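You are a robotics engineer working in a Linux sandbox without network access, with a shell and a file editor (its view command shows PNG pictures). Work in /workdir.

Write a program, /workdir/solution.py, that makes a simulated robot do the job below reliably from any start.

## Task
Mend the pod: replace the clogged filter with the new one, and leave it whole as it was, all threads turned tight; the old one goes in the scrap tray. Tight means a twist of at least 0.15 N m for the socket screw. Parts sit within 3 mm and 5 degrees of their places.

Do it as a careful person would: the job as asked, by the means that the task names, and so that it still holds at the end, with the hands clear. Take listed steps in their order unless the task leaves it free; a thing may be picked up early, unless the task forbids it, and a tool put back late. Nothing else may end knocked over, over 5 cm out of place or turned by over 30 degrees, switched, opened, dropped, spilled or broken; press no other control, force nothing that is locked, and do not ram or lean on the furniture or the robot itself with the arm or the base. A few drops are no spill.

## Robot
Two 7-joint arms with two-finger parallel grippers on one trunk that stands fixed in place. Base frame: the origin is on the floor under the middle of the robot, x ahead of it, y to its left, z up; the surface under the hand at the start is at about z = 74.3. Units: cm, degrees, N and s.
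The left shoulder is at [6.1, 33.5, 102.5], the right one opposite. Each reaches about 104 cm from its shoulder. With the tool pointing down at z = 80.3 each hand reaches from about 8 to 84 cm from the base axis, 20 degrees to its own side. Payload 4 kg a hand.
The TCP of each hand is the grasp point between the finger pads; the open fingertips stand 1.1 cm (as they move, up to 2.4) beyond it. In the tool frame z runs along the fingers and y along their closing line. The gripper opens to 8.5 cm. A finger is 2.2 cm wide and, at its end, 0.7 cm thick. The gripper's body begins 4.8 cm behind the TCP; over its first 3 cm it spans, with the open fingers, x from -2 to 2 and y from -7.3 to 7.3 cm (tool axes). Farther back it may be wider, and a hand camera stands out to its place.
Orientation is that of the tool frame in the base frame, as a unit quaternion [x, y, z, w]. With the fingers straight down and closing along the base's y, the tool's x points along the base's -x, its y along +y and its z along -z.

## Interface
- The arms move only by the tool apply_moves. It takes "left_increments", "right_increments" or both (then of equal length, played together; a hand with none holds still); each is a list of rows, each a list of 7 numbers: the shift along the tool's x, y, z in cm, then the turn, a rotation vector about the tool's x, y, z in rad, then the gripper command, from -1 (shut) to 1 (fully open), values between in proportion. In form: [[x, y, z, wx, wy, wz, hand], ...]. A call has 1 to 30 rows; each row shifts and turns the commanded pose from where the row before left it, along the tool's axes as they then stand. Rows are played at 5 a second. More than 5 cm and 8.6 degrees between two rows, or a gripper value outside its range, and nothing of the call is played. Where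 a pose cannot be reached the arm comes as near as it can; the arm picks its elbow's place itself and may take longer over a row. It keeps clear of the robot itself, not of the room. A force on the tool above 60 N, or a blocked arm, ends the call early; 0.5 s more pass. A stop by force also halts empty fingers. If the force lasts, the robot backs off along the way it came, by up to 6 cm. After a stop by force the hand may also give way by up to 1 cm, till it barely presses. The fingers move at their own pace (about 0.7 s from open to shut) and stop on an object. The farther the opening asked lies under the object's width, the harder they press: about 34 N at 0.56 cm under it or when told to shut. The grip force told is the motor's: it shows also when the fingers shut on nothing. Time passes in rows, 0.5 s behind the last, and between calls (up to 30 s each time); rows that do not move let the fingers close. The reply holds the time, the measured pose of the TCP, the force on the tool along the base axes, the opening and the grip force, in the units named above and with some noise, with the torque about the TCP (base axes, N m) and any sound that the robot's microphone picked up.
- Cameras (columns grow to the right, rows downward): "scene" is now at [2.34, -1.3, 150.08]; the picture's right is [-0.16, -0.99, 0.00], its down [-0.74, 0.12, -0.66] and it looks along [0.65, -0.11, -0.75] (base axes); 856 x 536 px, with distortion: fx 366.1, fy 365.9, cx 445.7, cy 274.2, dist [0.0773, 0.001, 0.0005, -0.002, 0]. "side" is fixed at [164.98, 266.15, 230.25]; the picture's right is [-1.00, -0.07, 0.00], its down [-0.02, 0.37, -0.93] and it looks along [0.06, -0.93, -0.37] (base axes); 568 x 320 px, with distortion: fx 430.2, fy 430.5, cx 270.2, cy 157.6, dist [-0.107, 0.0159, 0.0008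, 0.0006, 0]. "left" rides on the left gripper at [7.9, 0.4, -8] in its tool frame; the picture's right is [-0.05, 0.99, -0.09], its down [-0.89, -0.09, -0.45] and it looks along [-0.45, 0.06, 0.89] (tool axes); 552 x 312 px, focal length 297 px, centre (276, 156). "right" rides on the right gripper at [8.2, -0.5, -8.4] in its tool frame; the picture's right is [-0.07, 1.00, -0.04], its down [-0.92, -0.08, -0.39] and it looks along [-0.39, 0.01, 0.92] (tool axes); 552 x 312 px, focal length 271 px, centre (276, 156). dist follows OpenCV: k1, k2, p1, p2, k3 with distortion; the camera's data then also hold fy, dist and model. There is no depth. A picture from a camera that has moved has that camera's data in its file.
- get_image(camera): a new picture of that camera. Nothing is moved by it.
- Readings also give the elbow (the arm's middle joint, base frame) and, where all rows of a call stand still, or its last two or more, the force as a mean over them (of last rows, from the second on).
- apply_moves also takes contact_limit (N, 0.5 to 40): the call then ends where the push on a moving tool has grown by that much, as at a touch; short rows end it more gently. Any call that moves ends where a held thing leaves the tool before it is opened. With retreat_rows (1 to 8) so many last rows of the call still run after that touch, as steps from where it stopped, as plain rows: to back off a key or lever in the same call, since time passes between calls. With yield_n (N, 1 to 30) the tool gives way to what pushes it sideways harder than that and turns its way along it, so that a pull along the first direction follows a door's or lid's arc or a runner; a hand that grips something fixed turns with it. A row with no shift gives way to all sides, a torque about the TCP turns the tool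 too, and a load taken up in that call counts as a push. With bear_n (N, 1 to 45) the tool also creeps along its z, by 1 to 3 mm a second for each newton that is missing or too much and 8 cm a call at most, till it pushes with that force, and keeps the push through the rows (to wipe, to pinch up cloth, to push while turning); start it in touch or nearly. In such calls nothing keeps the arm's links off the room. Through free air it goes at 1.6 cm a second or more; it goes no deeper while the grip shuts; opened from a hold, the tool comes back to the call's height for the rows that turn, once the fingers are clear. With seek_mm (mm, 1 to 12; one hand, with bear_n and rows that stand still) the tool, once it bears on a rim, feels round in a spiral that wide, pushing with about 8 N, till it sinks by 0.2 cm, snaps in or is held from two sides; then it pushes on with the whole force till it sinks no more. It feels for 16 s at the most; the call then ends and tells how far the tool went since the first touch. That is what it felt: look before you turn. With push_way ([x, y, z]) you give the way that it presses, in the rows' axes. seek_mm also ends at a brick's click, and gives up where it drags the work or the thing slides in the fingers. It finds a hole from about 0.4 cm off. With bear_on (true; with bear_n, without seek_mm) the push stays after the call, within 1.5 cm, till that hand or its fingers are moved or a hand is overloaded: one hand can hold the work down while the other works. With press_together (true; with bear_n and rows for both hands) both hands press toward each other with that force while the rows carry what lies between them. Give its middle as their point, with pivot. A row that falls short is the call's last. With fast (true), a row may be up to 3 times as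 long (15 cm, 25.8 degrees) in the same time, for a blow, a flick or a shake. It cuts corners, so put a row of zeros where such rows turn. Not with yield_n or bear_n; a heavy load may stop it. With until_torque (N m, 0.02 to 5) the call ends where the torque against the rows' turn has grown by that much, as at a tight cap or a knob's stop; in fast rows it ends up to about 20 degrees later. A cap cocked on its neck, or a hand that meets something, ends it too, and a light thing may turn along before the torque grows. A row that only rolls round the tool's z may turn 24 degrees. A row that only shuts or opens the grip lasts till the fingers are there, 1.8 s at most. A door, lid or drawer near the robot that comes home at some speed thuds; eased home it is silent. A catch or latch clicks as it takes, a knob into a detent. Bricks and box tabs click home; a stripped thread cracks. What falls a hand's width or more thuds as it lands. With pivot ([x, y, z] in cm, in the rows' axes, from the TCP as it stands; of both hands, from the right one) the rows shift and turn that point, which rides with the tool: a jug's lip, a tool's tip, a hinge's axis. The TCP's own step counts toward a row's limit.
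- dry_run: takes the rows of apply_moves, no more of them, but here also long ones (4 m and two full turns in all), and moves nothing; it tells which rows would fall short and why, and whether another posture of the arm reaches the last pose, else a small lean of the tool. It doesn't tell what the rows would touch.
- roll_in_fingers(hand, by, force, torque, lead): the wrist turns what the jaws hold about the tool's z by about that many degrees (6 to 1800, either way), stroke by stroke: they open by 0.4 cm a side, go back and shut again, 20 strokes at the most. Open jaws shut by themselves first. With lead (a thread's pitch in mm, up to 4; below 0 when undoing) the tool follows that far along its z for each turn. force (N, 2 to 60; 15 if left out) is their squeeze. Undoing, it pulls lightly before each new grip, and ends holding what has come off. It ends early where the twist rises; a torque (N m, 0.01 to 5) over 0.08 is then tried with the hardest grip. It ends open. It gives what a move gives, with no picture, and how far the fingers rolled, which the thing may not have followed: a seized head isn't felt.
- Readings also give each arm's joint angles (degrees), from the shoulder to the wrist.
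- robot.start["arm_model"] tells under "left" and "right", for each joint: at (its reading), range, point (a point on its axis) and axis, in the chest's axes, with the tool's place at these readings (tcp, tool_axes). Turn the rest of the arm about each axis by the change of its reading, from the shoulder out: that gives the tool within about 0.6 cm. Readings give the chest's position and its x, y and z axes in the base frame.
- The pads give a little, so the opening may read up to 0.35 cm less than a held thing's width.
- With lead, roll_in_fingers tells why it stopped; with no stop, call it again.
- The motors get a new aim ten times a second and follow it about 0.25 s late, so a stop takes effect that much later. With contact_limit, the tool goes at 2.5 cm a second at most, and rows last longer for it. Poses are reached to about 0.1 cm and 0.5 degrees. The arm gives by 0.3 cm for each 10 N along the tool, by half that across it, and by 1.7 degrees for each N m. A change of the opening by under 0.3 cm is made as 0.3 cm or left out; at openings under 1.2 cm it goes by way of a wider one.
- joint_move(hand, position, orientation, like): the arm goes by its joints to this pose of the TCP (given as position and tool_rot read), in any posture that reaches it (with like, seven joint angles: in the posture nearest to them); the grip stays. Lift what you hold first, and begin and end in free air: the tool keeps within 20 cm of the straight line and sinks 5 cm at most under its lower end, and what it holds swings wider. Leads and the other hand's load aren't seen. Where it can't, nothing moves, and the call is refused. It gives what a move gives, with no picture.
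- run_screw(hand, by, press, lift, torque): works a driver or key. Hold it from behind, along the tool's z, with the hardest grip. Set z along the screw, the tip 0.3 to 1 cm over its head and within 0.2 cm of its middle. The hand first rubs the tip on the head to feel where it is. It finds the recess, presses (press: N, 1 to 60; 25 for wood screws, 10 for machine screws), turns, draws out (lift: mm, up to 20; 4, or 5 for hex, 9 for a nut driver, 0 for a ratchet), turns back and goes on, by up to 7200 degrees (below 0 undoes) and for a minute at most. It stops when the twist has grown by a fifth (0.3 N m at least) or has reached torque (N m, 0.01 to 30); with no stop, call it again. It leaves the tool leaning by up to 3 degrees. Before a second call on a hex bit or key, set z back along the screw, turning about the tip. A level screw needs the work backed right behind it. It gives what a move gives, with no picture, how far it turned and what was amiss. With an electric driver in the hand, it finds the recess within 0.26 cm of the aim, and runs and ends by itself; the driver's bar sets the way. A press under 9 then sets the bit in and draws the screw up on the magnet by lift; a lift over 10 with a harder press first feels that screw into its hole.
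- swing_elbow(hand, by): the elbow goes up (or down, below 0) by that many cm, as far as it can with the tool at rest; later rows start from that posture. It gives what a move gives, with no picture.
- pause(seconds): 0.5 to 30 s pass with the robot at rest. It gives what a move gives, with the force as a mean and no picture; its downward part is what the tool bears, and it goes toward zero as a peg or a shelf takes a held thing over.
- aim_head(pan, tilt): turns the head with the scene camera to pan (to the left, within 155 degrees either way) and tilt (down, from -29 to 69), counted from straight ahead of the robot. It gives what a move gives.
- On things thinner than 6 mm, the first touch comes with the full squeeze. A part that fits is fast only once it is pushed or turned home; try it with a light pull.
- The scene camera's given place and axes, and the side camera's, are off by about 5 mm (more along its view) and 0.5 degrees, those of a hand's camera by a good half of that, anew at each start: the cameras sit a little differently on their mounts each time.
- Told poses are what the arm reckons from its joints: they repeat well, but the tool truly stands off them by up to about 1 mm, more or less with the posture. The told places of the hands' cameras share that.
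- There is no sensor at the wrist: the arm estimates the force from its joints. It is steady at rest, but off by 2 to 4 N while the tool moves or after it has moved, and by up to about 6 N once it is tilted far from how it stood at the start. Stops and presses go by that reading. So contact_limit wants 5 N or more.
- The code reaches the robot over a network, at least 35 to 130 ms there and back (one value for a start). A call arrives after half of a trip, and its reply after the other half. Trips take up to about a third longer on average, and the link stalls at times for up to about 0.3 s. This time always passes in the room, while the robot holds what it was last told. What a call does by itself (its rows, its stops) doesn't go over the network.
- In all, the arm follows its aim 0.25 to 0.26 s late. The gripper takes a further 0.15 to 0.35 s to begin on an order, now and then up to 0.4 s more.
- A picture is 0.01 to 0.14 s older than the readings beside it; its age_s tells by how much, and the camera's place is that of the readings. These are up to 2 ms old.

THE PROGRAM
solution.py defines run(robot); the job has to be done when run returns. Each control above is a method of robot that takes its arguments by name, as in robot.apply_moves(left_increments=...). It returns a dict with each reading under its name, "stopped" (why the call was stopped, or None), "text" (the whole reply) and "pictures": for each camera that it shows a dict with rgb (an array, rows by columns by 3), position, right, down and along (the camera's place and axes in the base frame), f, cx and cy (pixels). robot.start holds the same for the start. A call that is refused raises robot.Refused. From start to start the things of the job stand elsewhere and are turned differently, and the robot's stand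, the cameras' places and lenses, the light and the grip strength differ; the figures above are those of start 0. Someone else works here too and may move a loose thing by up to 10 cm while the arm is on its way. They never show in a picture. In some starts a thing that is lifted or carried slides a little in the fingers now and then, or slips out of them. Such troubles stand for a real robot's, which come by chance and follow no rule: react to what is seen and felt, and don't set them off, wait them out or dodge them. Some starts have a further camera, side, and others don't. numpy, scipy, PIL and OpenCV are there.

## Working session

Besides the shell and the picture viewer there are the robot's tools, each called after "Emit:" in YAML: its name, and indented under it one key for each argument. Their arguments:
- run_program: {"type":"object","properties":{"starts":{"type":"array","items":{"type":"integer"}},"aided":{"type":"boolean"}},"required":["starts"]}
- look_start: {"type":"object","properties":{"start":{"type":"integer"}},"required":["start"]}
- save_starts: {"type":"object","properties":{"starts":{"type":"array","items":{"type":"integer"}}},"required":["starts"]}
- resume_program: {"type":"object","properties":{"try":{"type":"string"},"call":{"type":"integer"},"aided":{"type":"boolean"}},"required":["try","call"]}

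Start 0 reads:
t: 0.0
left_position: [44.32, 12.06, 108.17]
left_tool_rot: [-0.001, 1.0, 0.0, 0.0]
left_contact_force: [0.0, -0.1, -0.1]
left_ft_torque: [0.0, 0.01, 0.0]
left_gripper_width: 8.51
left_gripper_force: 0.0
left_joint angles: [13.8, 18.7, -21.1, 78.8, 6.6, 83.8, 145.3]
left_elbow: [19.03, 30.4, 142.4]
right_position: [44.69, -31.07, 105.42]
right_tool_rot: [0.002, 1.0, 0.001, 0.001]
right_contact_force: [-0.2, 0.1, 0.2]
right_ft_torque: [0.0, -0.03, -0.02]
right_gripper_width: 8.51
right_gripper_force: 0.1
right_joint angles: [-48.8, 35.1, -87.3, 90.9, 35.1, 87.6, 140.2]
right_elbow: [20.81, -51.59, 137.3]
chest position: [0.01, -0.0, 102.47]
chest axes: [[1.0, 0.0003, 0.0], [-0.0003, 1.0, 0.0], [0.0, 0.0, 1.0]]
head pan, tilt: [-9.3, 48.9]
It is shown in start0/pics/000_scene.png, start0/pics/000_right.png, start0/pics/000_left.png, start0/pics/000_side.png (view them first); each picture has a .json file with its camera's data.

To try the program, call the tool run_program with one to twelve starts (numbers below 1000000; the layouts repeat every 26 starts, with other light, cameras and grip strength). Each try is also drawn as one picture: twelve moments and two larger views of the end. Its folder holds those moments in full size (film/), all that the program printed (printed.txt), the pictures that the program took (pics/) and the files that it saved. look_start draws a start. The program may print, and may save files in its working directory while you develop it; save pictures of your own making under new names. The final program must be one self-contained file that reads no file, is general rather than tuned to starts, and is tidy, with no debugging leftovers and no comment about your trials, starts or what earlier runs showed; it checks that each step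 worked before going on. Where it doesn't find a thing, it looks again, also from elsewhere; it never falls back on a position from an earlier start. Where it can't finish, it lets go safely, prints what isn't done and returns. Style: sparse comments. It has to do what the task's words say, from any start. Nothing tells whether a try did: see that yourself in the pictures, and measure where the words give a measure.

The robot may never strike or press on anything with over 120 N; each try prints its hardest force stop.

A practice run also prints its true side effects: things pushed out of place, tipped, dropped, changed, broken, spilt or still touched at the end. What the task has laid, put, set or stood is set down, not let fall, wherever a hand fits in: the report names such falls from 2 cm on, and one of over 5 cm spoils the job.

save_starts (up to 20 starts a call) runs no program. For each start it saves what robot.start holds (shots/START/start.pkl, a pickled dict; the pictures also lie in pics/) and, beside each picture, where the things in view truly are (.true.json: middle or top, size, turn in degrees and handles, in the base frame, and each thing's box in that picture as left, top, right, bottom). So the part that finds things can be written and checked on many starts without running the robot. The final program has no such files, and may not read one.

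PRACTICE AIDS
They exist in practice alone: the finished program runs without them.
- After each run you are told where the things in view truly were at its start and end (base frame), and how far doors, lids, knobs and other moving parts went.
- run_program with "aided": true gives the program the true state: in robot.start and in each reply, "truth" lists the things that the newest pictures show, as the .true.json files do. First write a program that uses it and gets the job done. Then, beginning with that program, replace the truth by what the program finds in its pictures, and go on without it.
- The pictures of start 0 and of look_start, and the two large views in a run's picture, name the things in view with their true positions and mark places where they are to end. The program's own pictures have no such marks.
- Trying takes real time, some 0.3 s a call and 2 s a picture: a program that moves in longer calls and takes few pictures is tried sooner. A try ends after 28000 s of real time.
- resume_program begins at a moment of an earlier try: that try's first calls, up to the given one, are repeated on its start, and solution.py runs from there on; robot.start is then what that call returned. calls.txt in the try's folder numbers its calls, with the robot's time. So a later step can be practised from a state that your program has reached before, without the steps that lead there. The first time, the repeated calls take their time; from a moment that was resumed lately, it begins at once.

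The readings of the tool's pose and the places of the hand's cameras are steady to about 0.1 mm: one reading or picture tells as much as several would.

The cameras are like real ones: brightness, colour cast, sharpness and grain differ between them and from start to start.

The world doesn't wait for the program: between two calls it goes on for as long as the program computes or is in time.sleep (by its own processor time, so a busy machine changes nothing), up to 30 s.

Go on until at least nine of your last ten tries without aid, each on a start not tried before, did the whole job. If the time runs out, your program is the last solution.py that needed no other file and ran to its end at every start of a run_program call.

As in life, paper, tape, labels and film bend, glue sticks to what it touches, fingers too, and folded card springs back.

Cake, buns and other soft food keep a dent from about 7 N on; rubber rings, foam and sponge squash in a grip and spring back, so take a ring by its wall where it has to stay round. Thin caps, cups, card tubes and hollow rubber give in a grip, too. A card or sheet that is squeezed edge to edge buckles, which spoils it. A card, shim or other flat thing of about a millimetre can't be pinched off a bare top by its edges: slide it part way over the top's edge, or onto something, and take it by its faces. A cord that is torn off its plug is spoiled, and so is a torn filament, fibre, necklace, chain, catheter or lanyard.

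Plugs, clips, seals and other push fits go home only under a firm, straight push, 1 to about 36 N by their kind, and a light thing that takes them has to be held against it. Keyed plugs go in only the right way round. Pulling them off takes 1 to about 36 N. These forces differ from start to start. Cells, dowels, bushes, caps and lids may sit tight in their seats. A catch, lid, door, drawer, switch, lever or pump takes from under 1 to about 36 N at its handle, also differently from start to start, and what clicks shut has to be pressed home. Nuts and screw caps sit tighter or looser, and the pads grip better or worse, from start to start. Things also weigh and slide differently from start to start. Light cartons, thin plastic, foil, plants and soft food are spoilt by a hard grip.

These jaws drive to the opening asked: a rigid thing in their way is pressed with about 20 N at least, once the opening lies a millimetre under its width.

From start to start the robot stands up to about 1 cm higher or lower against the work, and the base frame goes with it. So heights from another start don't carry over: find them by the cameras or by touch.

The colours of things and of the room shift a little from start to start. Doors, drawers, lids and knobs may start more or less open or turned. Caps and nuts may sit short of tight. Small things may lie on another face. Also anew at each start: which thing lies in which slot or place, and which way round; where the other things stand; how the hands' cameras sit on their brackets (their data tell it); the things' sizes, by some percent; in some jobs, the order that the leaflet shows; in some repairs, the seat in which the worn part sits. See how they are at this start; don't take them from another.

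```bash
cd /workdir; ls -laR . | head -60; cat start0/pics/*.json; nproc; python3 -c "import cv2,numpy,scipy;print(cv2.__version__,numpy.__version__,scipy.__version__)"
```

```text
.:
total 16
drwxr-xr-x  4 agent agent 4096 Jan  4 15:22 .
drwxr-xr-x 22 root  root  4096 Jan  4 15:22 ..
drwxr-xr-x  2 agent agent 4096 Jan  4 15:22 pics
drwxr-xr-x  3 agent agent 4096 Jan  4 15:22 start0

./pics:
total 8
drwxr-xr-x 2 agent agent 4096 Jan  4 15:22 .
drwxr-xr-x 4 agent agent 4096 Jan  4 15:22 ..

./start0:
total 12
drwxr-xr-x 3 agent agent 4096 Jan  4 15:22 .
drwxr-xr-x 4 agent agent 4096 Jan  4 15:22 ..
drwxr-xr-x 2 agent agent 4096 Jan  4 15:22 pics

./start0/pics:
total 1428
drwxr-xr-x 2 agent agent   4096 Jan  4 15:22 .
drwxr-xr-x 3 agent agent   4096 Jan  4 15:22 ..
-rw-r--r-- 1 agent agent    196 Jan  1  1970 000_left.json
-rw-r--r-- 1 agent agent 213510 Jan  1  1970 000_left.png
-rw-r--r-- 1 agent agent    196 Jan  1  1970 000_right.json
-rw-r--r-- 1 agent agent 241571 Jan  1  1970 000_right.png
-rw-r--r-- 1 agent agent    270 Jan  1  1970 000_scene.json
-rw-r--r-- 1 agent agent 683992 Jan  1  1970 000_scene.png
-rw-r--r-- 1 agent agent    275 Jan  1  1970 000_side.json
-rw-r--r-- 1 agent agent 292544 Jan  1  1970 000_side.png
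{"position": [36.37, 12.47, 116.17], "right": [0.0509, 0.9945, 0.0925], "down": [0.8889, -0.0873, 0.4498], "along": [0.4554, 0.0593, -0.8883], "f": 296.7, "cx": 276.0, "cy": 156.0, "age_s": 0.032}{"position": [36.47, -31.54, 113.8], "right": [0.0723, 0.9964, 0.0445], "down": [0.9177, -0.0841, 0.3882], "along": [0.3905, 0.0127, -0.9205], "f": 270.6, "cx": 276.0, "cy": 156.0, "age_s": 0.018}{"position": [2.34, -1.3, 150.08], "right": [-0.1616, -0.9869, 0.0], "down": [-0.7433, 0.1217, -0.6578], "along": [0.6492, -0.1063, -0.7532], "f": 366.1, "cx": 445.7, "cy": 274.2, "fy": 365.9, "dist": [0.0773, 0.001, 0.0005, -0.002, 0], "model": "radial", "age_s": 0.03}{"position": [164.98, 266.15, 230.25], "right": [-0.9979, -0.065, 0.0], "down": [-0.0242, 0.3713, -0.9282], "along": [0.0604, -0.9262, -0.3721], "f": 430.2, "cx": 270.2, "cy": 157.6, "fy": 430.5, "dist": [-0.107, 0.0159, 0.0008, 0.0006, 0], "model": "radial", "age_s": 0.097}2
4.12.0 2.3.5 1.16.1
```

View /workdir/start0/pics/000_scene.png

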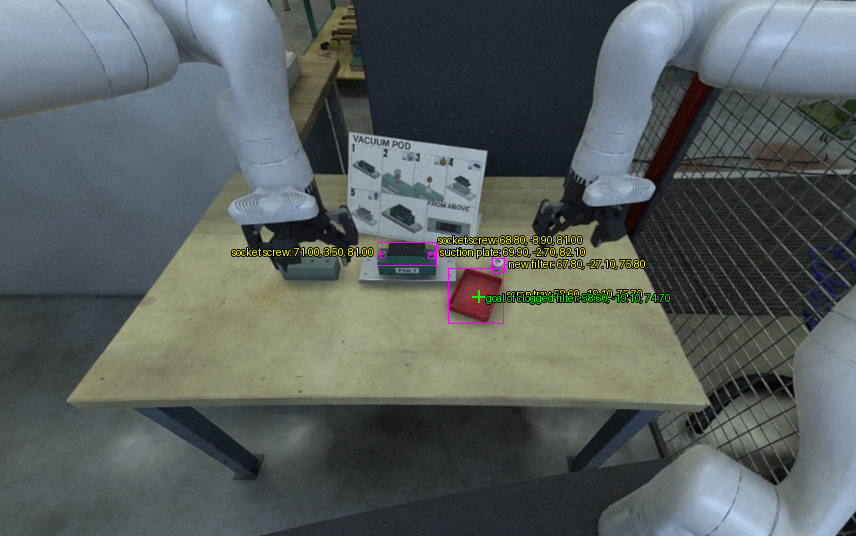

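View /workdir/start0/pics/000_right.png

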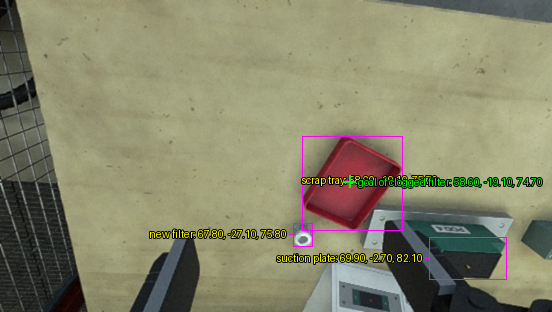

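View /workdir/start0/pics/000_left.png

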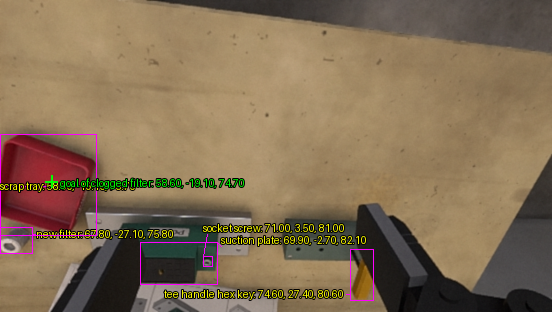

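View /workdir/start0/pics/000_side.png

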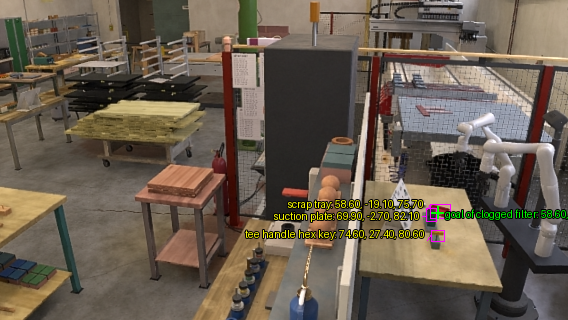

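Emit:
save_starts:
  starts: [0,1,2,3,4,5,6,7,8,9,10,11,12]

```text
shots/0: start.pkl, pics/000_scene.true.json, pics/000_right.true.json, pics/000_left.true.json, pics/000_side.true.json
shots/1: start.pkl, pics/000_scene.true.json, pics/000_right.true.json, pics/000_left.true.json, pics/000_side.true.json
shots/2: start.pkl, pics/000_scene.true.json, pics/000_right.true.json, pics/000_left.true.json, pics/000_side.true.json
shots/3: start.pkl, pics/000_scene.true.json, pics/000_right.true.json, pics/000_left.true.json, pics/000_side.true.json
shots/4: start.pkl, pics/000_scene.true.json, pics/000_right.true.json, pics/000_left.true.json, pics/000_side.true.json
shots/5: start.pkl, pics/000_scene.true.json, pics/000_right.true.json, pics/000_left.true.json, pics/000_side.true.json
shots/6: start.pkl, pics/000_scene.true.json, pics/000_right.true.json, pics/000_left.true.json
shots/7: start.pkl, pics/000_scene.true.json, pics/000_right.true.json, pics/000_left.true.json, pics/000_side.true.json
shots/8: start.pkl, pics/000_scene.true.json, pics/000_right.true.json, pics/000_left.true.json, pics/000_side.true.json
shots/9: start.pkl, pics/000_scene.true.json, pics/000_right.true.json, pics/000_left.true.json, pics/000_side.true.json
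shots/10: start.pkl, pics/000_scene.true.json, pics/000_right.true.json, pics/000_left.true.json, pics/000_side.true.json
shots/11: start.pkl, pics/000_scene.true.json, pics/000_right.true.json, pics/000_left.true.json, pics/000_side.true.json
shots/12: start.pkl, pics/000_scene.true.json, pics/000_right.true.json, pics/000_left.true.json, pics/000_side.true.json
```

```bash
cd /workdir; ls -R shots | head -40; cat shots/0/pics/*.true.json
```

```text
shots:
0
1
10
11
12
2
3
4
5
6
7
8
9

shots/0:
pics
start.pkl

shots/0/pics:
000_left.json
000_left.png
000_left.true.json
000_right.json
000_right.png
000_right.true.json
000_scene.json
000_scene.png
000_scene.true.json
000_side.json
000_side.png
000_side.true.json

shots/1:
pics
start.pkl

shots/1/pics:
000_left.json
000_left.png
{"time_s": 0.0, "things": [{"name": "new filter", "centre": [67.8, -27.1, 75.8], "size": [3.0, 3.0, 3.0], "yaw": -43.0, "tilt": 0, "foot_top_z": [74.3, 77.3], "box": [0, 227, 32, 253]}, {"name": "suction plate", "centre": [69.9, -2.7, 82.1], "size": [15.2, 5.2, 3.3], "yaw": -100.0, "tilt": 0, "foot_top_z": [80.5, 83.8], "box": [140, 242, 217, 284]}, {"name": "socket screw", "centre": [71.0, 3.5, 81.0], "size": [1.3, 1.3, 2.1], "yaw": -100.0, "tilt": 0, "foot_top_z": [80.0, 82.1], "box": [203, 256, 212, 266]}, {"name": "socket screw", "centre": [68.8, -8.9, 81.0], "size": [1.3, 1.3, 2.1], "yaw": -100.0, "tilt": 0, "foot_top_z": [80.0, 82.1]}, {"name": "scrap tray", "top": [58.6, -19.1, 74.7], "size": [12.5, 9.7], "yaw": 148.0}, {"name": "scrap tray", "centre": [58.6, -19.1, 75.7], "size": [13.6, 10.7, 2.9], "yaw": 148.0, "tilt": 0, "foot_top_z": [74.3, 77.1], "box": [0, 134, 96, 235]}, {"name": "tee handle hex key", "centre": [74.6, 27.4, 80.6], "size": [2.2, 7.6, 11.4], "yaw": -100.0, "tilt": 0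, "foot_top_z": [74.9, 86.3], "box": [350, 249, 373, 300]}]}{"time_s": 0.0, "things": [{"name": "new filter", "centre": [67.8, -27.1, 75.8], "size": [3.0, 3.0, 3.0], "yaw": -43.0, "tilt": 0, "foot_top_z": [74.3, 77.3], "box": [293, 223, 312, 246]}, {"name": "suction plate", "centre": [69.9, -2.7, 82.1], "size": [15.2, 5.2, 3.3], "yaw": -100.0, "tilt": 0, "foot_top_z": [80.5, 83.8], "box": [429, 237, 506, 279]}, {"name": "socket screw", "centre": [71.0, 3.5, 81.0], "size": [1.3, 1.3, 2.1], "yaw": -100.0, "tilt": 0, "foot_top_z": [80.0, 82.1]}, {"name": "socket screw", "centre": [68.8, -8.9, 81.0], "size": [1.3, 1.3, 2.1], "yaw": -100.0, "tilt": 0, "foot_top_z": [80.0, 82.1]}, {"name": "scrap tray", "top": [58.6, -19.1, 74.7], "size": [12.5, 9.7], "yaw": 148.0}, {"name": "scrap tray", "centre": [58.6, -19.1, 75.7], "size": [13.6, 10.7, 2.9], "yaw": 148.0, "tilt": 0, "foot_top_z": [74.3, 77.1], "box": [302, 136, 402, 230]}, {"name": "tee handle hex key", "centre": [74.6, 27.4, 80.6], "size": [2.2, 7.6, 11.4], "yaw": -100.0, "tilt": 0, "foot_top_z": [74.9, 86.3]}]}{"time_s": 0.0, "things": [{"name": "new filter", "centre": [67.8, -27.1, 75.8], "size": [3.0, 3.0, 3.0], "yaw": -43.0, "tilt": 0, "foot_top_z": [74.3, 77.3], "box": [492, 258, 504, 272]}, {"name": "suction plate", "centre": [69.9, -2.7, 82.1], "size": [15.2, 5.2, 3.3], "yaw": -100.0, "tilt": 0, "foot_top_z": [80.5, 83.8], "box": [377, 242, 436, 265]}, {"name": "socket screw", "centre": [71.0, 3.5, 81.0], "size": [1.3, 1.3, 2.1], "yaw": -100.0, "tilt": 0, "foot_top_z": [80.0, 82.1], "box": [380, 251, 385, 257]}, {"name": "socket screw", "centre": [68.8, -8.9, 81.0], "size": [1.3, 1.3, 2.1], "yaw": -100.0, "tilt": 0, "foot_top_z": [80.0, 82.1], "box": [428, 252, 434, 258]}, {"name": "scrap tray", "top": [58.6, -19.1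, 74.7], "size": [12.5, 9.7], "yaw": 148.0}, {"name": "scrap tray", "centre": [58.6, -19.1, 75.7], "size": [13.6, 10.7, 2.9], "yaw": 148.0, "tilt": 0, "foot_top_z": [74.3, 77.1], "box": [448, 268, 503, 323]}, {"name": "tee handle hex key", "centre": [74.6, 27.4, 80.6], "size": [2.2, 7.6, 11.4], "yaw": -100.0, "tilt": 0, "foot_top_z": [74.9, 86.3]}]}{"time_s": 0.0, "things": [{"name": "new filter", "centre": [67.8, -27.1, 75.8], "size": [3.0, 3.0, 3.0], "yaw": -43.0, "tilt": 0, "foot_top_z": [74.3, 77.3]}, {"name": "suction plate", "centre": [69.9, -2.7, 82.1], "size": [15.2, 5.2, 3.3], "yaw": -100.0, "tilt": 0, "foot_top_z": [80.5, 83.8], "box": [426, 208, 436, 221]}, {"name": "socket screw", "centre": [71.0, 3.5, 81.0], "size": [1.3, 1.3, 2.1], "yaw": -100.0, "tilt": 0, "foot_top_z": [80.0, 82.1]}, {"name": "socket screw", "centre": [68.8, -8.9, 81.0], "size": [1.3, 1.3, 2.1], "yaw": -100.0, "tilt": 0, "foot_top_z": [80.0, 82.1]}, {"name": "scrap tray", "top": [58.6, -19.1, 74.7], "size": [12.5, 9.7], "yaw": 148.0}, {"name": "scrap tray", "centre": [58.6, -19.1, 75.7], "size": [13.6, 10.7, 2.9], "yaw": 148.0, "tilt": 0, "foot_top_z": [74.3, 77.1], "box": [430, 204, 450, 218]}, {"name": "tee handle hex key", "centre": [74.6, 27.4, 80.6], "size": [2.2, 7.6, 11.4], "yaw": -100.0, "tilt": 0, "foot_top_z": [74.9, 86.3], "box": [431, 230, 444, 241]}]}
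```

Emit:
save_starts:
  starts: [13,14,15]

```text
shots/13: start.pkl, pics/000_scene.true.json, pics/000_right.true.json, pics/000_left.true.json, pics/000_side.true.json
shots/14: start.pkl, pics/000_scene.true.json, pics/000_right.true.json, pics/000_left.true.json, pics/000_side.true.json
shots/15: start.pkl, pics/000_scene.true.json, pics/000_right.true.json, pics/000_left.true.json, pics/000_side.true.json
```

```bash
cd /workdir; cat > tr.py <<'E'
import json,glob,sys
def truth(s):
    out={}
    for f in glob.glob(f'/workdir/shots/{s}/pics/*.true.json'):
        for t in json.load(open(f))['things']:
            t=dict(t); t.pop('box',None)
            out[json.dumps(t)]=t
    return sorted(out.values(),key=lambda t:t['name'])
if __name__=='__main__':
    for s in sys.argv[1:]:
        print('---',s)
        for t in truth(s): print(' ',*[f'{v}' for k,v in t.items()])
E
python3 tr.py $(seq 0 15); python3 -c "
import pickle
d=pickle.load(open('shots/0/start.pkl','rb'))
for k,v in d.items():
    if k!='pictures': print(k,':',v)
print({k:list(v) for k,v in d['pictures'].items()})
"
python3 -c "
from PIL import Image
W=Image.new('RGB',(4*500,4*280))
for s in range(16):
    im=Image.open(f'shots/{s}/pics/000_scene.png'); print(im.size)
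    w,h=im.size
    W.paste(im.crop((w//2-250,h//2-160,w//2+250,h//2+120)),(s%4*500,s//4*280))
W.save('pics/all.png')
"
```

```text
--- 0
  new filter [67.8, -27.1, 75.8] [3.0, 3.0, 3.0] -43.0 0 [74.3, 77.3]
  scrap tray [58.6, -19.1, 74.7] [12.5, 9.7] 148.0
  scrap tray [58.6, -19.1, 75.7] [13.6, 10.7, 2.9] 148.0 0 [74.3, 77.1]
  socket screw [71.0, 3.5, 81.0] [1.3, 1.3, 2.1] -100.0 0 [80.0, 82.1]
  socket screw [68.8, -8.9, 81.0] [1.3, 1.3, 2.1] -100.0 0 [80.0, 82.1]
  suction plate [69.9, -2.7, 82.1] [15.2, 5.2, 3.3] -100.0 0 [80.5, 83.8]
  tee handle hex key [74.6, 27.4, 80.6] [2.2, 7.6, 11.4] -100.0 0 [74.9, 86.3]
--- 1
  new filter [59.8, 8.7, 75.5] [3.0, 3.0, 3.0] -35.0 0 [74.0, 77.0]
  scrap tray [65.8, -14.7, 74.4] [11.8, 9.7] -69.0
  scrap tray [65.8, -14.7, 75.6] [12.8, 10.6, 3.1] -69.0 0 [74.0, 77.1]
  socket screw [66.4, 26.5, 80.8] [1.3, 1.3, 2.1] -82.0 0 [79.7, 81.8]
  socket screw [68.2, 14.0, 80.8] [1.3, 1.3, 2.1] -82.0 0 [79.7, 81.8]
  suction plate [67.3, 20.3, 81.9] [15.2, 5.2, 3.3] -82.0 0 [80.2, 83.5]
  tee handle hex key [62.6, 50.4, 80.3] [2.2, 7.6, 11.4] -82.0 0 [74.6, 86.0]
--- 2
  new filter [79.1, -7.3, 76.2] [3.0, 3.0, 3.0] 169.0 0 [74.7, 77.7]
  scrap tray [68.5, -17.6, 75.1] [11.8, 10.2] -71.0
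  scrap tray [68.5, -17.6, 76.2] [12.8, 11.2, 3.0] -71.0 0 [74.7, 77.7]
  socket screw [66.4, 22.5, 81.4] [1.3, 1.3, 2.1] -75.0 0 [80.4, 82.5]
  socket screw [69.6, 10.3, 81.4] [1.3, 1.3, 2.1] -75.0 0 [80.4, 82.5]
  suction plate [68.0, 16.4, 82.5] [15.2, 5.2, 3.3] -75.0 0 [80.9, 84.2]
  tee handle hex key [59.8, 45.8, 81.0] [2.2, 7.6, 11.4] -75.0 0 [75.3, 86.7]
--- 3
  new filter [69.1, -10.5, 75.7] [3.0, 3.0, 3.0] -29.0 0 [74.2, 77.2]
  scrap tray [56.5, -6.4, 74.6] [12.7, 9.4] -88.0
  scrap tray [56.5, -6.4, 75.7] [13.7, 10.4, 3.0] -88.0 0 [74.2, 77.2]
  socket screw [65.6, 21.4, 81.0] [1.3, 1.3, 2.1] -82.0 0 [79.9, 82.0]
  socket screw [67.2, 8.9, 81.0] [1.3, 1.3, 2.1] -82.0 0 [79.9, 82.0]
  suction plate [66.4, 15.2, 82.1] [15.2, 5.2, 3.3] -82.0 0 [80.4, 83.7]
  tee handle hex key [61.9, 45.3, 80.5] [2.2, 7.6, 11.4] -82.0 0 [74.8, 86.2]
--- 4
  new filter [53.7, 17.2, 75.6] [3.0, 3.0, 3.0] 99.0 0 [74.1, 77.1]
  scrap tray [83.6, -0.2, 74.5] [11.8, 10.7] -8.0
  socket screw [67.0, 28.3, 80.8] [1.3, 1.3, 2.1] -83.0 0 [79.8, 81.9]
  socket screw [68.6, 15.8, 80.8] [1.3, 1.3, 2.1] -83.0 0 [79.8, 81.9]
  suction plate [67.8, 22.1, 81.9] [15.2, 5.2, 3.3] -83.0 0 [80.3, 83.6]
  tee handle hex key [63.4, 52.3, 80.4] [2.2, 7.6, 11.4] -83.0 0 [74.7, 86.1]
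  touch valve [67.8, 22.1, 82.5] [2.3, 2.3, 2.8] -83.0 0 [81.1, 83.9]
--- 5
  new filter [71.4, 29.8, 75.8] [3.0, 3.0, 3.0] -138.0 0 [74.3, 77.3]
  scrap tray [73.8, -19.4, 74.7] [11.2, 9.9] -95.0
  scrap tray [73.8, -19.4, 75.8] [12.2, 10.9, 3.0] -95.0 0 [74.3, 77.3]
  socket screw [69.7, 19.9, 81.0] [1.3, 1.3, 2.1] -80.0 0 [80.0, 82.1]
  socket screw [72.0, 7.5, 81.0] [1.3, 1.3, 2.1] -80.0 0 [80.0, 82.1]
  suction plate [70.9, 13.7, 82.1] [15.2, 5.2, 3.3] -80.0 0 [80.5, 83.8]
  tee handle hex key [65.0, 43.6, 80.6] [2.2, 7.6, 11.4] -80.0 0 [74.9, 86.3]
--- 6
  new filter [56.8, -0.8, 74.6] [3.0, 3.0, 3.0] -176.0 0 [73.1, 76.1]
  scrap tray [73.4, 2.1, 73.5] [12.9, 9.6] -81.0
  socket screw [67.8, 30.2, 79.9] [1.3, 1.3, 2.1] -87.0 0 [78.8, 80.9]
  socket screw [68.5, 17.6, 79.9] [1.3, 1.3, 2.1] -87.0 0 [78.8, 80.9]
  suction plate [68.1, 23.9, 81.0] [15.2, 5.2, 3.3] -87.0 0 [79.3, 82.6]
  tee handle hex key [65.9, 54.3, 79.4] [2.2, 7.6, 11.4] -87.0 0 [73.7, 85.1]
--- 7
  new filter [71.7, 27.9, 75.1] [3.0, 3.0, 3.0] 160.0 0 [73.6, 76.6]
  scrap tray [69.9, -20.4, 74.0] [11.2, 10.0] -106.0
  scrap tray [69.9, -20.4, 75.1] [12.1, 11.0, 3.0] -106.0 0 [73.6, 76.6]
  socket screw [65.8, 21.3, 80.3] [1.3, 1.3, 2.1] -80.0 0 [79.3, 81.4]
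  socket screw [68.0, 8.9, 80.3] [1.3, 1.3, 2.1] -80.0 0 [79.3, 81.4]
  suction plate [66.9, 15.1, 81.4] [15.2, 5.2, 3.3] -80.0 0 [79.8, 83.1]
  tee handle hex key [61.1, 45.1, 79.9] [2.2, 7.6, 11.4] -80.0 0 [74.2, 85.6]
--- 8
  new filter [53.4, 16.5, 76.0] [3.0, 3.0, 3.0] 65.0 0 [74.5, 77.5]
  scrap tray [65.4, -2.0, 75.0] [11.6, 10.6] 47.0
  socket screw [66.4, 26.9, 81.3] [1.3, 1.3, 2.1] -88.0 0 [80.2, 82.3]
  socket screw [66.9, 14.3, 81.3] [1.3, 1.3, 2.1] -88.0 0 [80.2, 82.3]
  suction plate [66.6, 20.6, 82.4] [15.2, 5.2, 3.3] -88.0 0 [80.7, 84.0]
  tee handle hex key [65.1, 51.1, 80.8] [2.2, 7.6, 11.4] -88.0 0 [75.1, 86.5]
--- 9
  new filter [75.4, 12.7, 75.4] [3.0, 3.0, 3.0] 131.0 0 [73.9, 76.9]
  scrap tray [68.3, -26.5, 74.3] [12.0, 10.6] -69.0
  scrap tray [68.3, -26.5, 75.3] [13.0, 11.7, 2.9] -69.0 0 [73.9, 76.8]
  socket screw [68.9, 3.0, 80.6] [1.3, 1.3, 2.1] -95.0 0 [79.6, 81.7]
  socket screw [67.9, -9.6, 80.6] [1.3, 1.3, 2.1] -95.0 0 [79.6, 81.7]
  suction plate [68.4, -3.3, 81.7] [15.2, 5.2, 3.3] -95.0 0 [80.1, 83.4]
  tee handle hex key [70.4, 27.2, 80.2] [2.2, 7.6, 11.4] -95.0 0 [74.5, 85.9]
--- 10
  new filter [64.3, 1.4, 75.6] [3.0, 3.0, 3.0] 146.0 0 [74.1, 77.1]
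  scrap tray [58.1, -42.1, 74.5] [12.2, 10.6] -119.0
  scrap tray [58.1, -42.1, 75.6] [13.2, 11.6, 2.9] -119.0 0 [74.1, 77.0]
  socket screw [71.5, -3.0, 80.8] [1.3, 1.3, 2.1] -98.0 0 [79.8, 81.9]
  socket screw [69.6, -15.5, 80.8] [1.3, 1.3, 2.1] -98.0 0 [79.8, 81.9]
  suction plate [70.6, -9.2, 81.9] [15.2, 5.2, 3.3] -98.0 0 [80.3, 83.6]
  tee handle hex key [74.6, 21.0, 80.4] [2.2, 7.6, 11.4] -98.0 0 [74.7, 86.1]
--- 11
  new filter [76.3, 19.4, 75.8] [3.0, 3.0, 3.0] -56.0 0 [74.3, 77.3]
  scrap tray [67.3, -16.3, 74.7] [11.7, 9.8] -66.0
  scrap tray [67.3, -16.3, 75.8] [12.7, 10.8, 3.0] -66.0 0 [74.3, 77.3]
  socket screw [69.4, 22.9, 81.1] [1.3, 1.3, 2.1] -84.0 0 [80.0, 82.1]
  socket screw [70.6, 10.3, 81.1] [1.3, 1.3, 2.1] -84.0 0 [80.0, 82.1]
  suction plate [70.0, 16.6, 82.2] [15.2, 5.2, 3.3] -84.0 0 [80.5, 83.8]
  tee handle hex key [66.5, 46.9, 80.6] [2.2, 7.6, 11.4] -84.0 0 [74.9, 86.3]
--- 12
  new filter [61.0, -4.9, 76.4] [3.0, 3.0, 3.0] 66.0 0 [74.9, 77.9]
  scrap tray [67.4, -20.4, 75.3] [11.6, 9.3] -125.0
  scrap tray [67.4, -20.4, 76.5] [12.6, 10.3, 3.2] -125.0 0 [74.9, 78.1]
  socket screw [66.5, 20.0, 81.6] [1.3, 1.3, 2.1] -83.0 0 [80.6, 82.7]
  socket screw [68.2, 7.5, 81.6] [1.3, 1.3, 2.1] -83.0 0 [80.6, 82.7]
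  suction plate [67.3, 13.7, 82.7] [15.2, 5.2, 3.3] -83.0 0 [81.1, 84.4]
  tee handle hex key [62.9, 43.9, 81.2] [2.2, 7.6, 11.4] -83.0 0 [75.5, 86.9]
  vacuum pod leaflet [86.3, 25.5, 87.4] [39.4, 18.1, 24.9] -94.0 0 [74.9, 99.8]
--- 13
  new filter [81.6, 17.0, 76.1] [3.0, 3.0, 3.0] 172.0 0 [74.6, 77.6]
  scrap tray [56.5, 10.4, 75.1] [12.3, 10.4] -139.0
  scrap tray [56.5, 10.4, 76.2] [13.3, 11.5, 3.2] -139.0 0 [74.6, 77.8]
  socket screw [69.7, 32.6, 81.4] [1.3, 1.3, 2.1] -76.0 0 [80.3, 82.4]
  socket screw [72.7, 20.4, 81.4] [1.3, 1.3, 2.1] -76.0 0 [80.3, 82.4]
  suction plate [71.2, 26.5, 82.5] [15.2, 5.2, 3.3] -76.0 0 [80.8, 84.1]
  tee handle hex key [63.4, 56.0, 80.9] [2.2, 7.6, 11.4] -76.0 0 [75.2, 86.7]
--- 14
  new filter [71.8, 25.8, 75.4] [3.0, 3.0, 3.0] -16.0 0 [73.9, 76.9]
  scrap tray [73.4, 0.7, 74.3] [11.4, 9.7] -122.0
  socket screw [63.3, 29.5, 80.6] [1.3, 1.3, 2.1] -81.0 0 [79.6, 81.7]
  socket screw [65.2, 17.0, 80.6] [1.3, 1.3, 2.1] -81.0 0 [79.6, 81.7]
  suction plate [64.2, 23.2, 81.7] [15.2, 5.2, 3.3] -81.0 0 [80.1, 83.4]
  tee handle hex key [59.2, 53.3, 80.2] [2.2, 7.6, 11.4] -81.0 0 [74.5, 85.9]
--- 15
  new filter [72.1, 47.3, 75.0] [3.0, 3.0, 3.0] 167.0 0 [73.5, 76.5]
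  scrap tray [53.8, 11.8, 74.0] [11.8, 9.8] 71.0
  scrap tray [53.8, 11.8, 75.2] [12.8, 10.8, 3.2] 71.0 0 [73.5, 76.8]
  socket screw [65.5, 33.6, 80.3] [1.3, 1.3, 2.1] -83.0 0 [79.2, 81.3]
  socket screw [67.0, 21.0, 80.3] [1.3, 1.3, 2.1] -83.0 0 [79.2, 81.3]
  suction plate [66.2, 27.3, 81.4] [15.2, 5.2, 3.3] -83.0 0 [79.7, 83.0]
  tee handle hex key [62.1, 57.5, 79.8] [2.2, 7.6, 11.4] -83.0 0 [74.1, 85.5]
stopped : None
text : t: 0.0
left_position: [44.32, 12.06, 108.17]
left_tool_rot: [-0.001, 1.0, 0.0, 0.0]
left_contact_force: [0.0, -0.1, -0.1]
left_ft_torque: [0.0, 0.01, 0.0]
left_gripper_width: 8.51
left_gripper_force: 0.0
left_joint angles: [13.8, 18.7, -21.1, 78.8, 6.6, 83.8, 145.3]
left_elbow: [19.03, 30.4, 142.4]
right_position: [44.69, -31.07, 105.42]
right_tool_rot: [0.002, 1.0, 0.001, 0.001]
right_contact_force: [-0.2, 0.1, 0.2]
right_ft_torque: [0.0, -0.03, -0.02]
right_gripper_width: 8.51
right_gripper_force: 0.1
right_joint angles: [-48.8, 35.1, -87.3, 90.9, 35.1, 87.6, 140.2]
right_elbow: [20.81, -51.59, 137.3]
chest position: [0.01, -0.0, 102.47]
chest axes: [[1.0, 0.0003, 0.0], [-0.0003, 1.0, 0.0], [0.0, 0.0, 1.0]]
head pan, tilt: [-9.3, 48.9]
t : 0.0
left_position : [44.32, 12.06, 108.17]
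left_tool_rot : [-0.001, 1.0, 0.0, 0.0]
left_contact_force : [0.0, -0.1, -0.1]
left_ft_torque : [0.0, 0.01, 0.0]
left_gripper_width : 8.51
left_gripper_force : 0.0
left_joint angles : [13.8, 18.7, -21.1, 78.8, 6.6, 83.8, 145.3]
left_elbow : [19.03, 30.4, 142.4]
right_position : [44.69, -31.07, 105.42]
right_tool_rot : [0.002, 1.0, 0.001, 0.001]
right_contact_force : [-0.2, 0.1, 0.2]
right_ft_torque : [0.0, -0.03, -0.02]
right_gripper_width : 8.51
right_gripper_force : 0.1
right_joint angles : [-48.8, 35.1, -87.3, 90.9, 35.1, 87.6, 140.2]
right_elbow : [20.81, -51.59, 137.3]
chest position : [0.01, -0.0, 102.47]
chest axes : [[1.0, 0.0003, 0.0], [-0.0003, 1.0, 0.0], [0.0, 0.0, 1.0]]
head pan, tilt : [-9.3, 48.9]
arm_model : {'left': {'at': [13.83, 18.65, -21.12, 78.75, 6.63, 83.82, 145.32], 'range': [[-175.0, 175.0], [-126.0, 126.0], [-175.0, 175.0], [2.0, 145.0], [-175.0, 175.0], [-117.0, 117.0], [-175.0, 175.0]], 'point': [[6.0, 33.0, -12.84], [6.13, 33.52, 0.0], [12.81, 32.53, 19.93], [18.99, 30.4, 39.94], [35.69, 18.09, 37.77], [44.34, 12.09, 36.62], [44.32, 12.07, 19.88]], 'axis': [[0.0, 0.0, -1.0], [0.239, 0.971, 0.0], [0.3105, -0.0764, 0.9475], [0.5545, 0.8242, -0.1152], [0.8178, -0.5653, -0.1078], [0.5686, 0.8226, -0.0004], [-0.0003, -0.0002, -1.0]], 'slides': [False, False, False, False, False, False, False], 'tcp': [44.32, 12.07, 5.67], 'tool_axes': [[-1.0, -0.0006, 0.0003], [-0.0006, 1.0, -0.0002], [-0.0003, -0.0002, -1.0]]}, 'right': {'at': [-48.75, 35.12, -87.29, 90.91, 35.11, 87.58, 140.21], 'range': [[-175.0, 175.0], [-126.0, 126.0], [-175.0, 175.0], [2.0, 145.0], [-175.0, 175.0], [-117.0, 117.0], [-175.0, 175.0]], 'point': [[6.0, -33.0, -12.84], [5.6, -33.35, 0.0], [13.1, -42.87, 17.21], [20.76, -51.56, 34.78], [36.49, -37.89, 34.31], [44.64, -31.13, 33.88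], [44.66, -31.1, 17.14]], 'axis': [[0.0, 0.0, 1.0], [0.7518, 0.6593, 0.0], [-0.3793, 0.4325, -0.818], [-0.5031, 0.6455, 0.5746], [-0.7704, -0.6363, 0.0402], [-0.6368, 0.771, -0.0001], [-0.0016, -0.0012, 1.0]], 'slides': [False, False, False, False, False, False, False], 'tcp': [44.68, -31.08, 2.93], 'tool_axes': [[-1.0, 0.0042, -0.0016], [0.0042, 1.0, 0.0012], [0.0016, 0.0012, -1.0]]}}
{'scene': ['position', 'right', 'down', 'along', 'f', 'cx', 'cy', 'fy', 'dist', 'model', 'age_s', 'rgb'], 'right': ['position', 'right', 'down', 'along', 'f', 'cx', 'cy', 'age_s', 'rgb'], 'left': ['position', 'right', 'down', 'along', 'f', 'cx', 'cy', 'age_s', 'rgb'], 'side': ['position', 'right', 'down', 'along', 'f', 'cx', 'cy', 'fy', 'dist', 'model', 'age_s', 'rgb']}
(856, 536)
(856, 536)
(856, 536)
(856, 536)
(856, 536)
(856, 536)
(856, 536)
(856, 536)
(856, 536)
(856, 536)
(856, 536)
(856, 536)
(856, 536)
(856, 536)
(856, 536)
(856, 536)
```

View /workdir/pics/all.png

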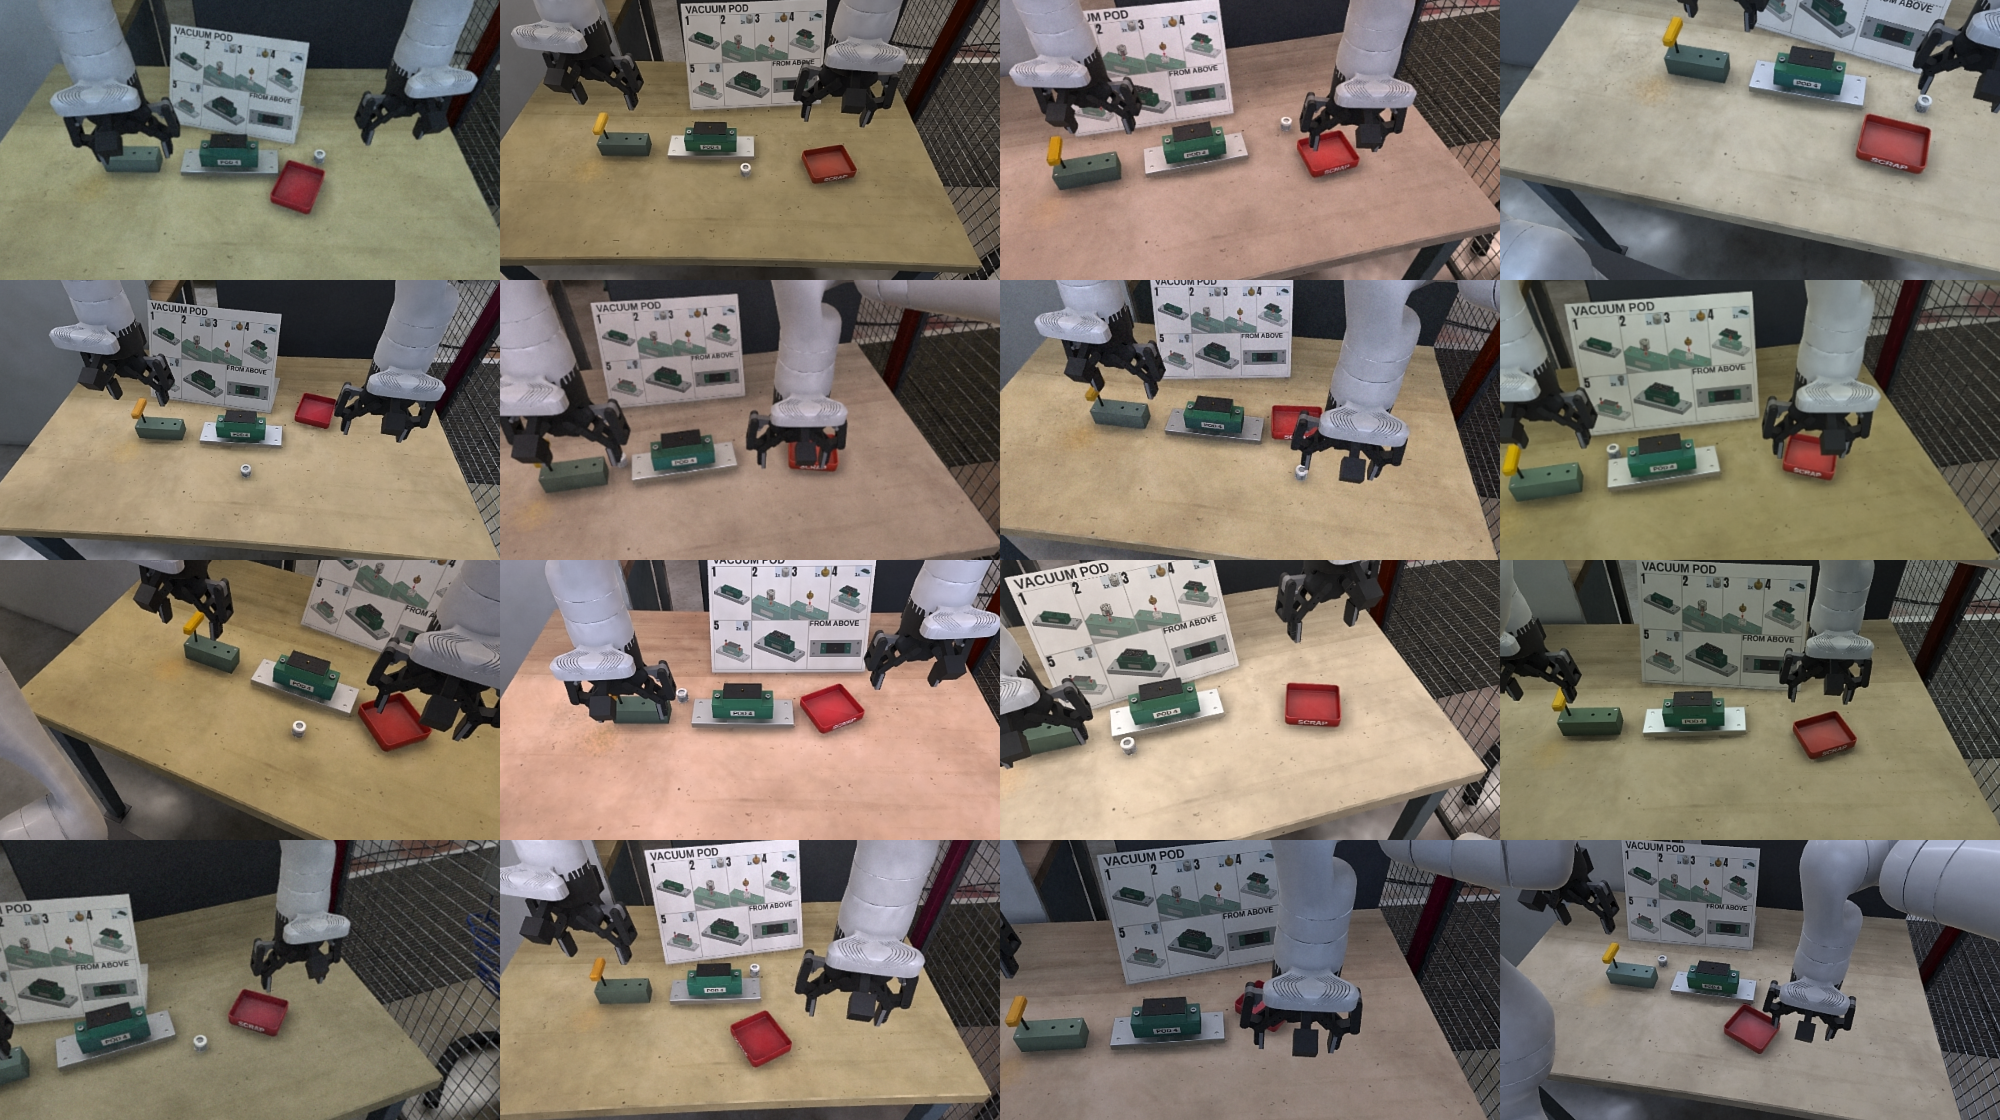

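```bash
cd /workdir; cat > lib0.py <<'E'
import numpy as np, cv2, pickle, time
from scipy.spatial.transform import Rotation as Rot

def down(yaw=0.0, pitch=0.0):
    return Rot.from_euler('z',yaw,degrees=True)*Rot.from_euler('y',180-pitch,degrees=True)

class Arm:
    def __init__(s, robot, side):
        s.r=robot; s.side=side; s.last=robot.start; s.g=np.clip(s.width/4.25-1,-1,1)
    @property
    def p(s): return np.array(s.last[s.side+'_position'],float)
    @property
    def R(s): return Rot.from_quat(s.last[s.side+'_tool_rot'])
    @property
    def width(s): return s.last[s.side+'_gripper_width']
    def show(s,tag=''):
        l=s.last; k=s.side
        e=(s.R*down().inv()).as_euler('xyz',degrees=True)
        print(tag,'t',l['t'],l[k+'_position'],np.round(e,2),'F',l[k+'_contact_force'],'T',l[k+'_ft_torque'],'w',l[k+'_gripper_width'],l[k+'_gripper_force'],'stop',l['stopped'])
        ex=[x for x in l['text'].split('\n') if not x.startswith(('t:','left_','right_','chest','head'))]
        if ex: print('    ',ex)
    def rows(s,rows,**kw):
        s.last=s.r.apply_moves(**{s.side+'_increments':[[float(x) for x in r] for r in rows]},**kw); return s.last
    def call(s,name,**kw):
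        s.last=getattr(s.r,name)(hand=s.side,**kw); return s.last
    def go(s,p,R=None,w=None,step=3.0,**kw):
        if w is not None: s.g=np.clip(w/4.25-1,-1,1)
        p0,R0=s.p,s.R
        R=R0 if R is None else R
        d=np.array(p,float)-p0; rv=(R0.inv()*R).as_rotvec()
        n=int(max(1,np.ceil(np.linalg.norm(d)/step),np.ceil(np.degrees(np.linalg.norm(rv))/8)))
        rows=[[*(R0*Rot.from_rotvec(rv*i/n)).inv().apply(d/n),*(rv/n),s.g] for i in range(n)]
        for i in range(0,n,30):
            s.rows(rows[i:i+30],**kw)
            if s.last['stopped']: break
        return s.last
    def grip(s,w):
        s.g=np.clip(w/4.25-1,-1,1); return s.rows([[0]*6+[s.g]]*2)
    def pic(s,name,cam=None):
        cam=cam or s.side
        r=s.r.get_image(camera=cam); P=r['pictures'][cam]
        cv2.imwrite(name+'.png',P['rgb'][...,::-1])
        pickle.dump(dict(pic=P,last={k:v for k,v in s.last.items() if k!='pictures'},truth=r.get('truth')),open(name+'.pkl','wb'))
        return r
    def camto(s,target,dist,R,name):
        P=s.r.get_image(camera=s.side)['pictures'][s.side] if not hasattr(s,'cp') else None
        if P is not None:
            s.cp=s.R.inv().apply(np.array(P['position'])-s.p); s.ca=s.R.inv().apply(P['along'])
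        p=np.array(target)-R.apply(s.cp+dist*s.ca)
        s.go(p,R); s.show(name); return s.pic(name)
E
cat lib0.py > solution.py; cat >> solution.py <<'E'
def run(robot):
    L=Arm(robot,'left')
    print(robot.start.get('truth'))
    t=time.time()
    r=L.go([55,0,108],down(-10)); L.show(); print(list(r), list(r['pictures']), time.time()-t)
    r=L.camto([90,-5,88],36,down(-10,35),'leaf0'); print({k:v for k,v in r.items() if k!='pictures'})
    L.camto([88,3,88],24,down(-10,30),'leaf1')
    L.camto([87,-12,88],24,down(-10,30),'leaf2')
    L.camto([87,3,80],26,down(-10,20),'leaf3')
    L.camto([86,-12,80],26,down(-10,20),'leaf4')
    L.go([69.9,-2.7,95],down(-10)); L.show(); r=L.pic('pod0')
    L.go([69.9,-2.7,87],down(-10)); L.show(); r=L.pic('pod1'); print(r['truth'])
    L.go([71,3.5,87],down(-100)); L.show(); r=L.pic('pod2')
    L.go([66,-2,90],down(-10,45)); L.show(); r=L.pic('pod3')
    L.go([62,-1.3,82],down(-10,30)); L.show(); r=L.pic('pod4')
    L.go([62,-1.3,95],down(-10,0))
    L.go([73,22,92],down(-10)); L.show(); r=L.pic('rack0'); print(r['truth'])
    L.go([66,24,88],down(-10,35)); L.show(); r=L.pic('rack1')
    L.go([66,24,98],down(-10,0))
    L.go([50,40,105],down(0))
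    Rr=Arm(robot,'right')
    Rr.go([67.8,-27.1,90],down(0)); Rr.show(); Rr.pic('fil0')
    Rr.go([67.8,-27.1,81],down(0)); Rr.show(); Rr.pic('fil1')
    Rr.go([67.8,-30,80],down(90,30)); Rr.show(); Rr.pic('fil2')
    Rr.go([50,-40,105],down(0)); Rr.pic('scene','scene')
E
```

```text
(no output)
```

Emit:
run_program:
  starts: [0]
  aided: true

```text
start 0: the program ran to its end; ended at 40 s after 37 calls; force stops 0; side effects: none; picture: runs/003_start0/film.png
truly, at the start (base frame, cm): new filter middle [67.8, -27.1, 75.8], turned -43.0 degrees; suction plate middle [69.9, -2.7, 82.1], turned -100.0 degrees; socket screw middle [71.0, 3.5, 81.0], turned -100.0 degrees; socket screw middle [68.8, -8.9, 81.0], turned -100.0 degrees; scrap tray top [58.6, -19.1, 74.7], turned 148.0 degrees; scrap tray middle [58.6, -19.1, 75.7], turned 148.0 degrees; tee handle hex key middle [74.6, 27.4, 80.6], turned -100.0 degrees
truly, at the end (base frame, cm): new filter middle [67.8, -27.1, 75.8], turned -43.0 degrees; suction plate middle [69.9, -2.7, 82.1], turned -100.0 degrees; socket screw middle [71.0, 3.5, 81.0], turned -100.0 degrees; socket screw middle [68.8, -8.9, 81.0], turned -100.0 degrees; scrap tray top [58.6, -19.1, 74.7], turned 148.0 degrees; tee handle hex key middle [74.6, 27.4, 80.6], turned -100.0 degrees; scrap tray middle [58.6, -19.1, 75.7], turned 148.0 degrees
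02, -1.99, 90.06] [  0.21 -44.83 -10.14] F [-1.2, 2.7, -1.0] T [-0.44, -0.14, -0.26] w 8.51 0.0 stop None
     ["left joints allow a turn about the tool's z of: [90.0, -310.0]"]
 t 21.3 [61.95, -1.3, 81.98] [ -0.   -30.25 -10.1 ] F [1.5, 0.8, 0.3] T [-0.09, 0.24, -0.07] w 8.51 0.1 stop None
     ["left joints allow a turn about the tool's z of: [80.0, -290.0]"]
 t 25.4 [72.99, 22.07, 91.9] [ -0.24   0.09 -10.1 ] F [-0.4, 1.4, -1.4] T [-0.42, -0.04, 0.01] w 8.51 0.2 stop None
     ["left joints allow a turn about the tool's z of: [10.0, -340.0]"]
[{'name': 'new filter', 'centre': [67.8, -27.1, 75.8], 'size': [3.0, 3.0, 3.0], 'yaw': -43.0, 'tilt': 0, 'foot_top_z': [74.3, 77.3]}, {'name': 'suction plate', 'centre': [69.9, -2.7, 82.1], 'size': [15.2, 5.2, 3.3], 'yaw': -100.0, 'tilt': 0, 'foot_top_z': [80.5, 83.8]}, {'name': 'socket screw', 'centre': [71.0, 3.5, 81.0], 'size': [1.3, 1.3, 2.1], 'yaw': -100.0, 'tilt': 0, 'foot_top_z': [80.0, 82.1]}, {'name': 'socket screw', 'centre': [68.8, -8.9, 81.0], 'size': [1.3, 1.3, 2.1], 'yaw': -100.0, 'tilt': 0, 'foot_top_z': [80.0, 82.1]}, {'name': 'scrap tray', 'top': [58.6, -19.1, 74.7], 'size': [12.5, 9.7], 'yaw': 148.0}, {'name': 'tee handle hex key', 'centre': [74.6, 27.4, 80.6], 'size': [2.2, 7.6, 11.4], 'yaw': -100.0, 'tilt': 0, 'foot_top_z': [74.9, 86.3]}, {'name': 'vacuum pod leaflet', 'centre': [90.6, -7.1, 86.5], 'size': [38.8, 17.8, 24.5], 'yaw': -113.0, 'tilt': 0, 'foot_top_z': [74.3, 98.8]}, {'name': 'scrap tray', 'centre': [58.6, -19.1, 75.7], 'size': [13.6, 10.7, 2.9], 'yaw': 148.0, 'tilt': 0, 'foot_top_z': [74.3, 77.1]}]
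 t 27.4 [65.94, 24.03, 88.08] [  0.13 -35.15  -9.91] F [-0.4, 1.8, -0.5] T [-0.34, -0.09, -0.23] w 8.51 0.1 stop None
     ["left joints allow a turn about the tool's z of: [60.0, -310.0]"]
 t 33.9 [67.83, -27.12, 89.97] [-0.    0.11 -0.23] F [0.0, 2.4, -0.6] T [-0.38, -0.2, 0.06] w 8.51 0.1 stop None
     ["right joints allow a turn about the tool's z of: [360.0, -30.0]"]
 t 35.1 [67.81, -27.13, 80.99] [0.   0.   0.34] F [-0.3, 0.4, -0.6] T [-0.09, -0.18, 0.14] w 8.51 0.1 stop None
     ["right joints allow a turn about the tool's z of: [360.0, -30.0]"]
 t 37.4 [67.72, -28.39, 80.58] [  6.11 -12.59  37.07] F [0.7, 0.2, -0.9] T [0.01, 0.01, -0.05] w 8.51 0.0 stop None
     ['right hand out of reach, approached as far as the arm can: row 6 (row 6: joint 7 at its end (1 is at the shoulder); short by 0.2 cm and 7.0 degrees)', "right joints allow a turn about the tool's z of: [350.0, 0.0]"]
```

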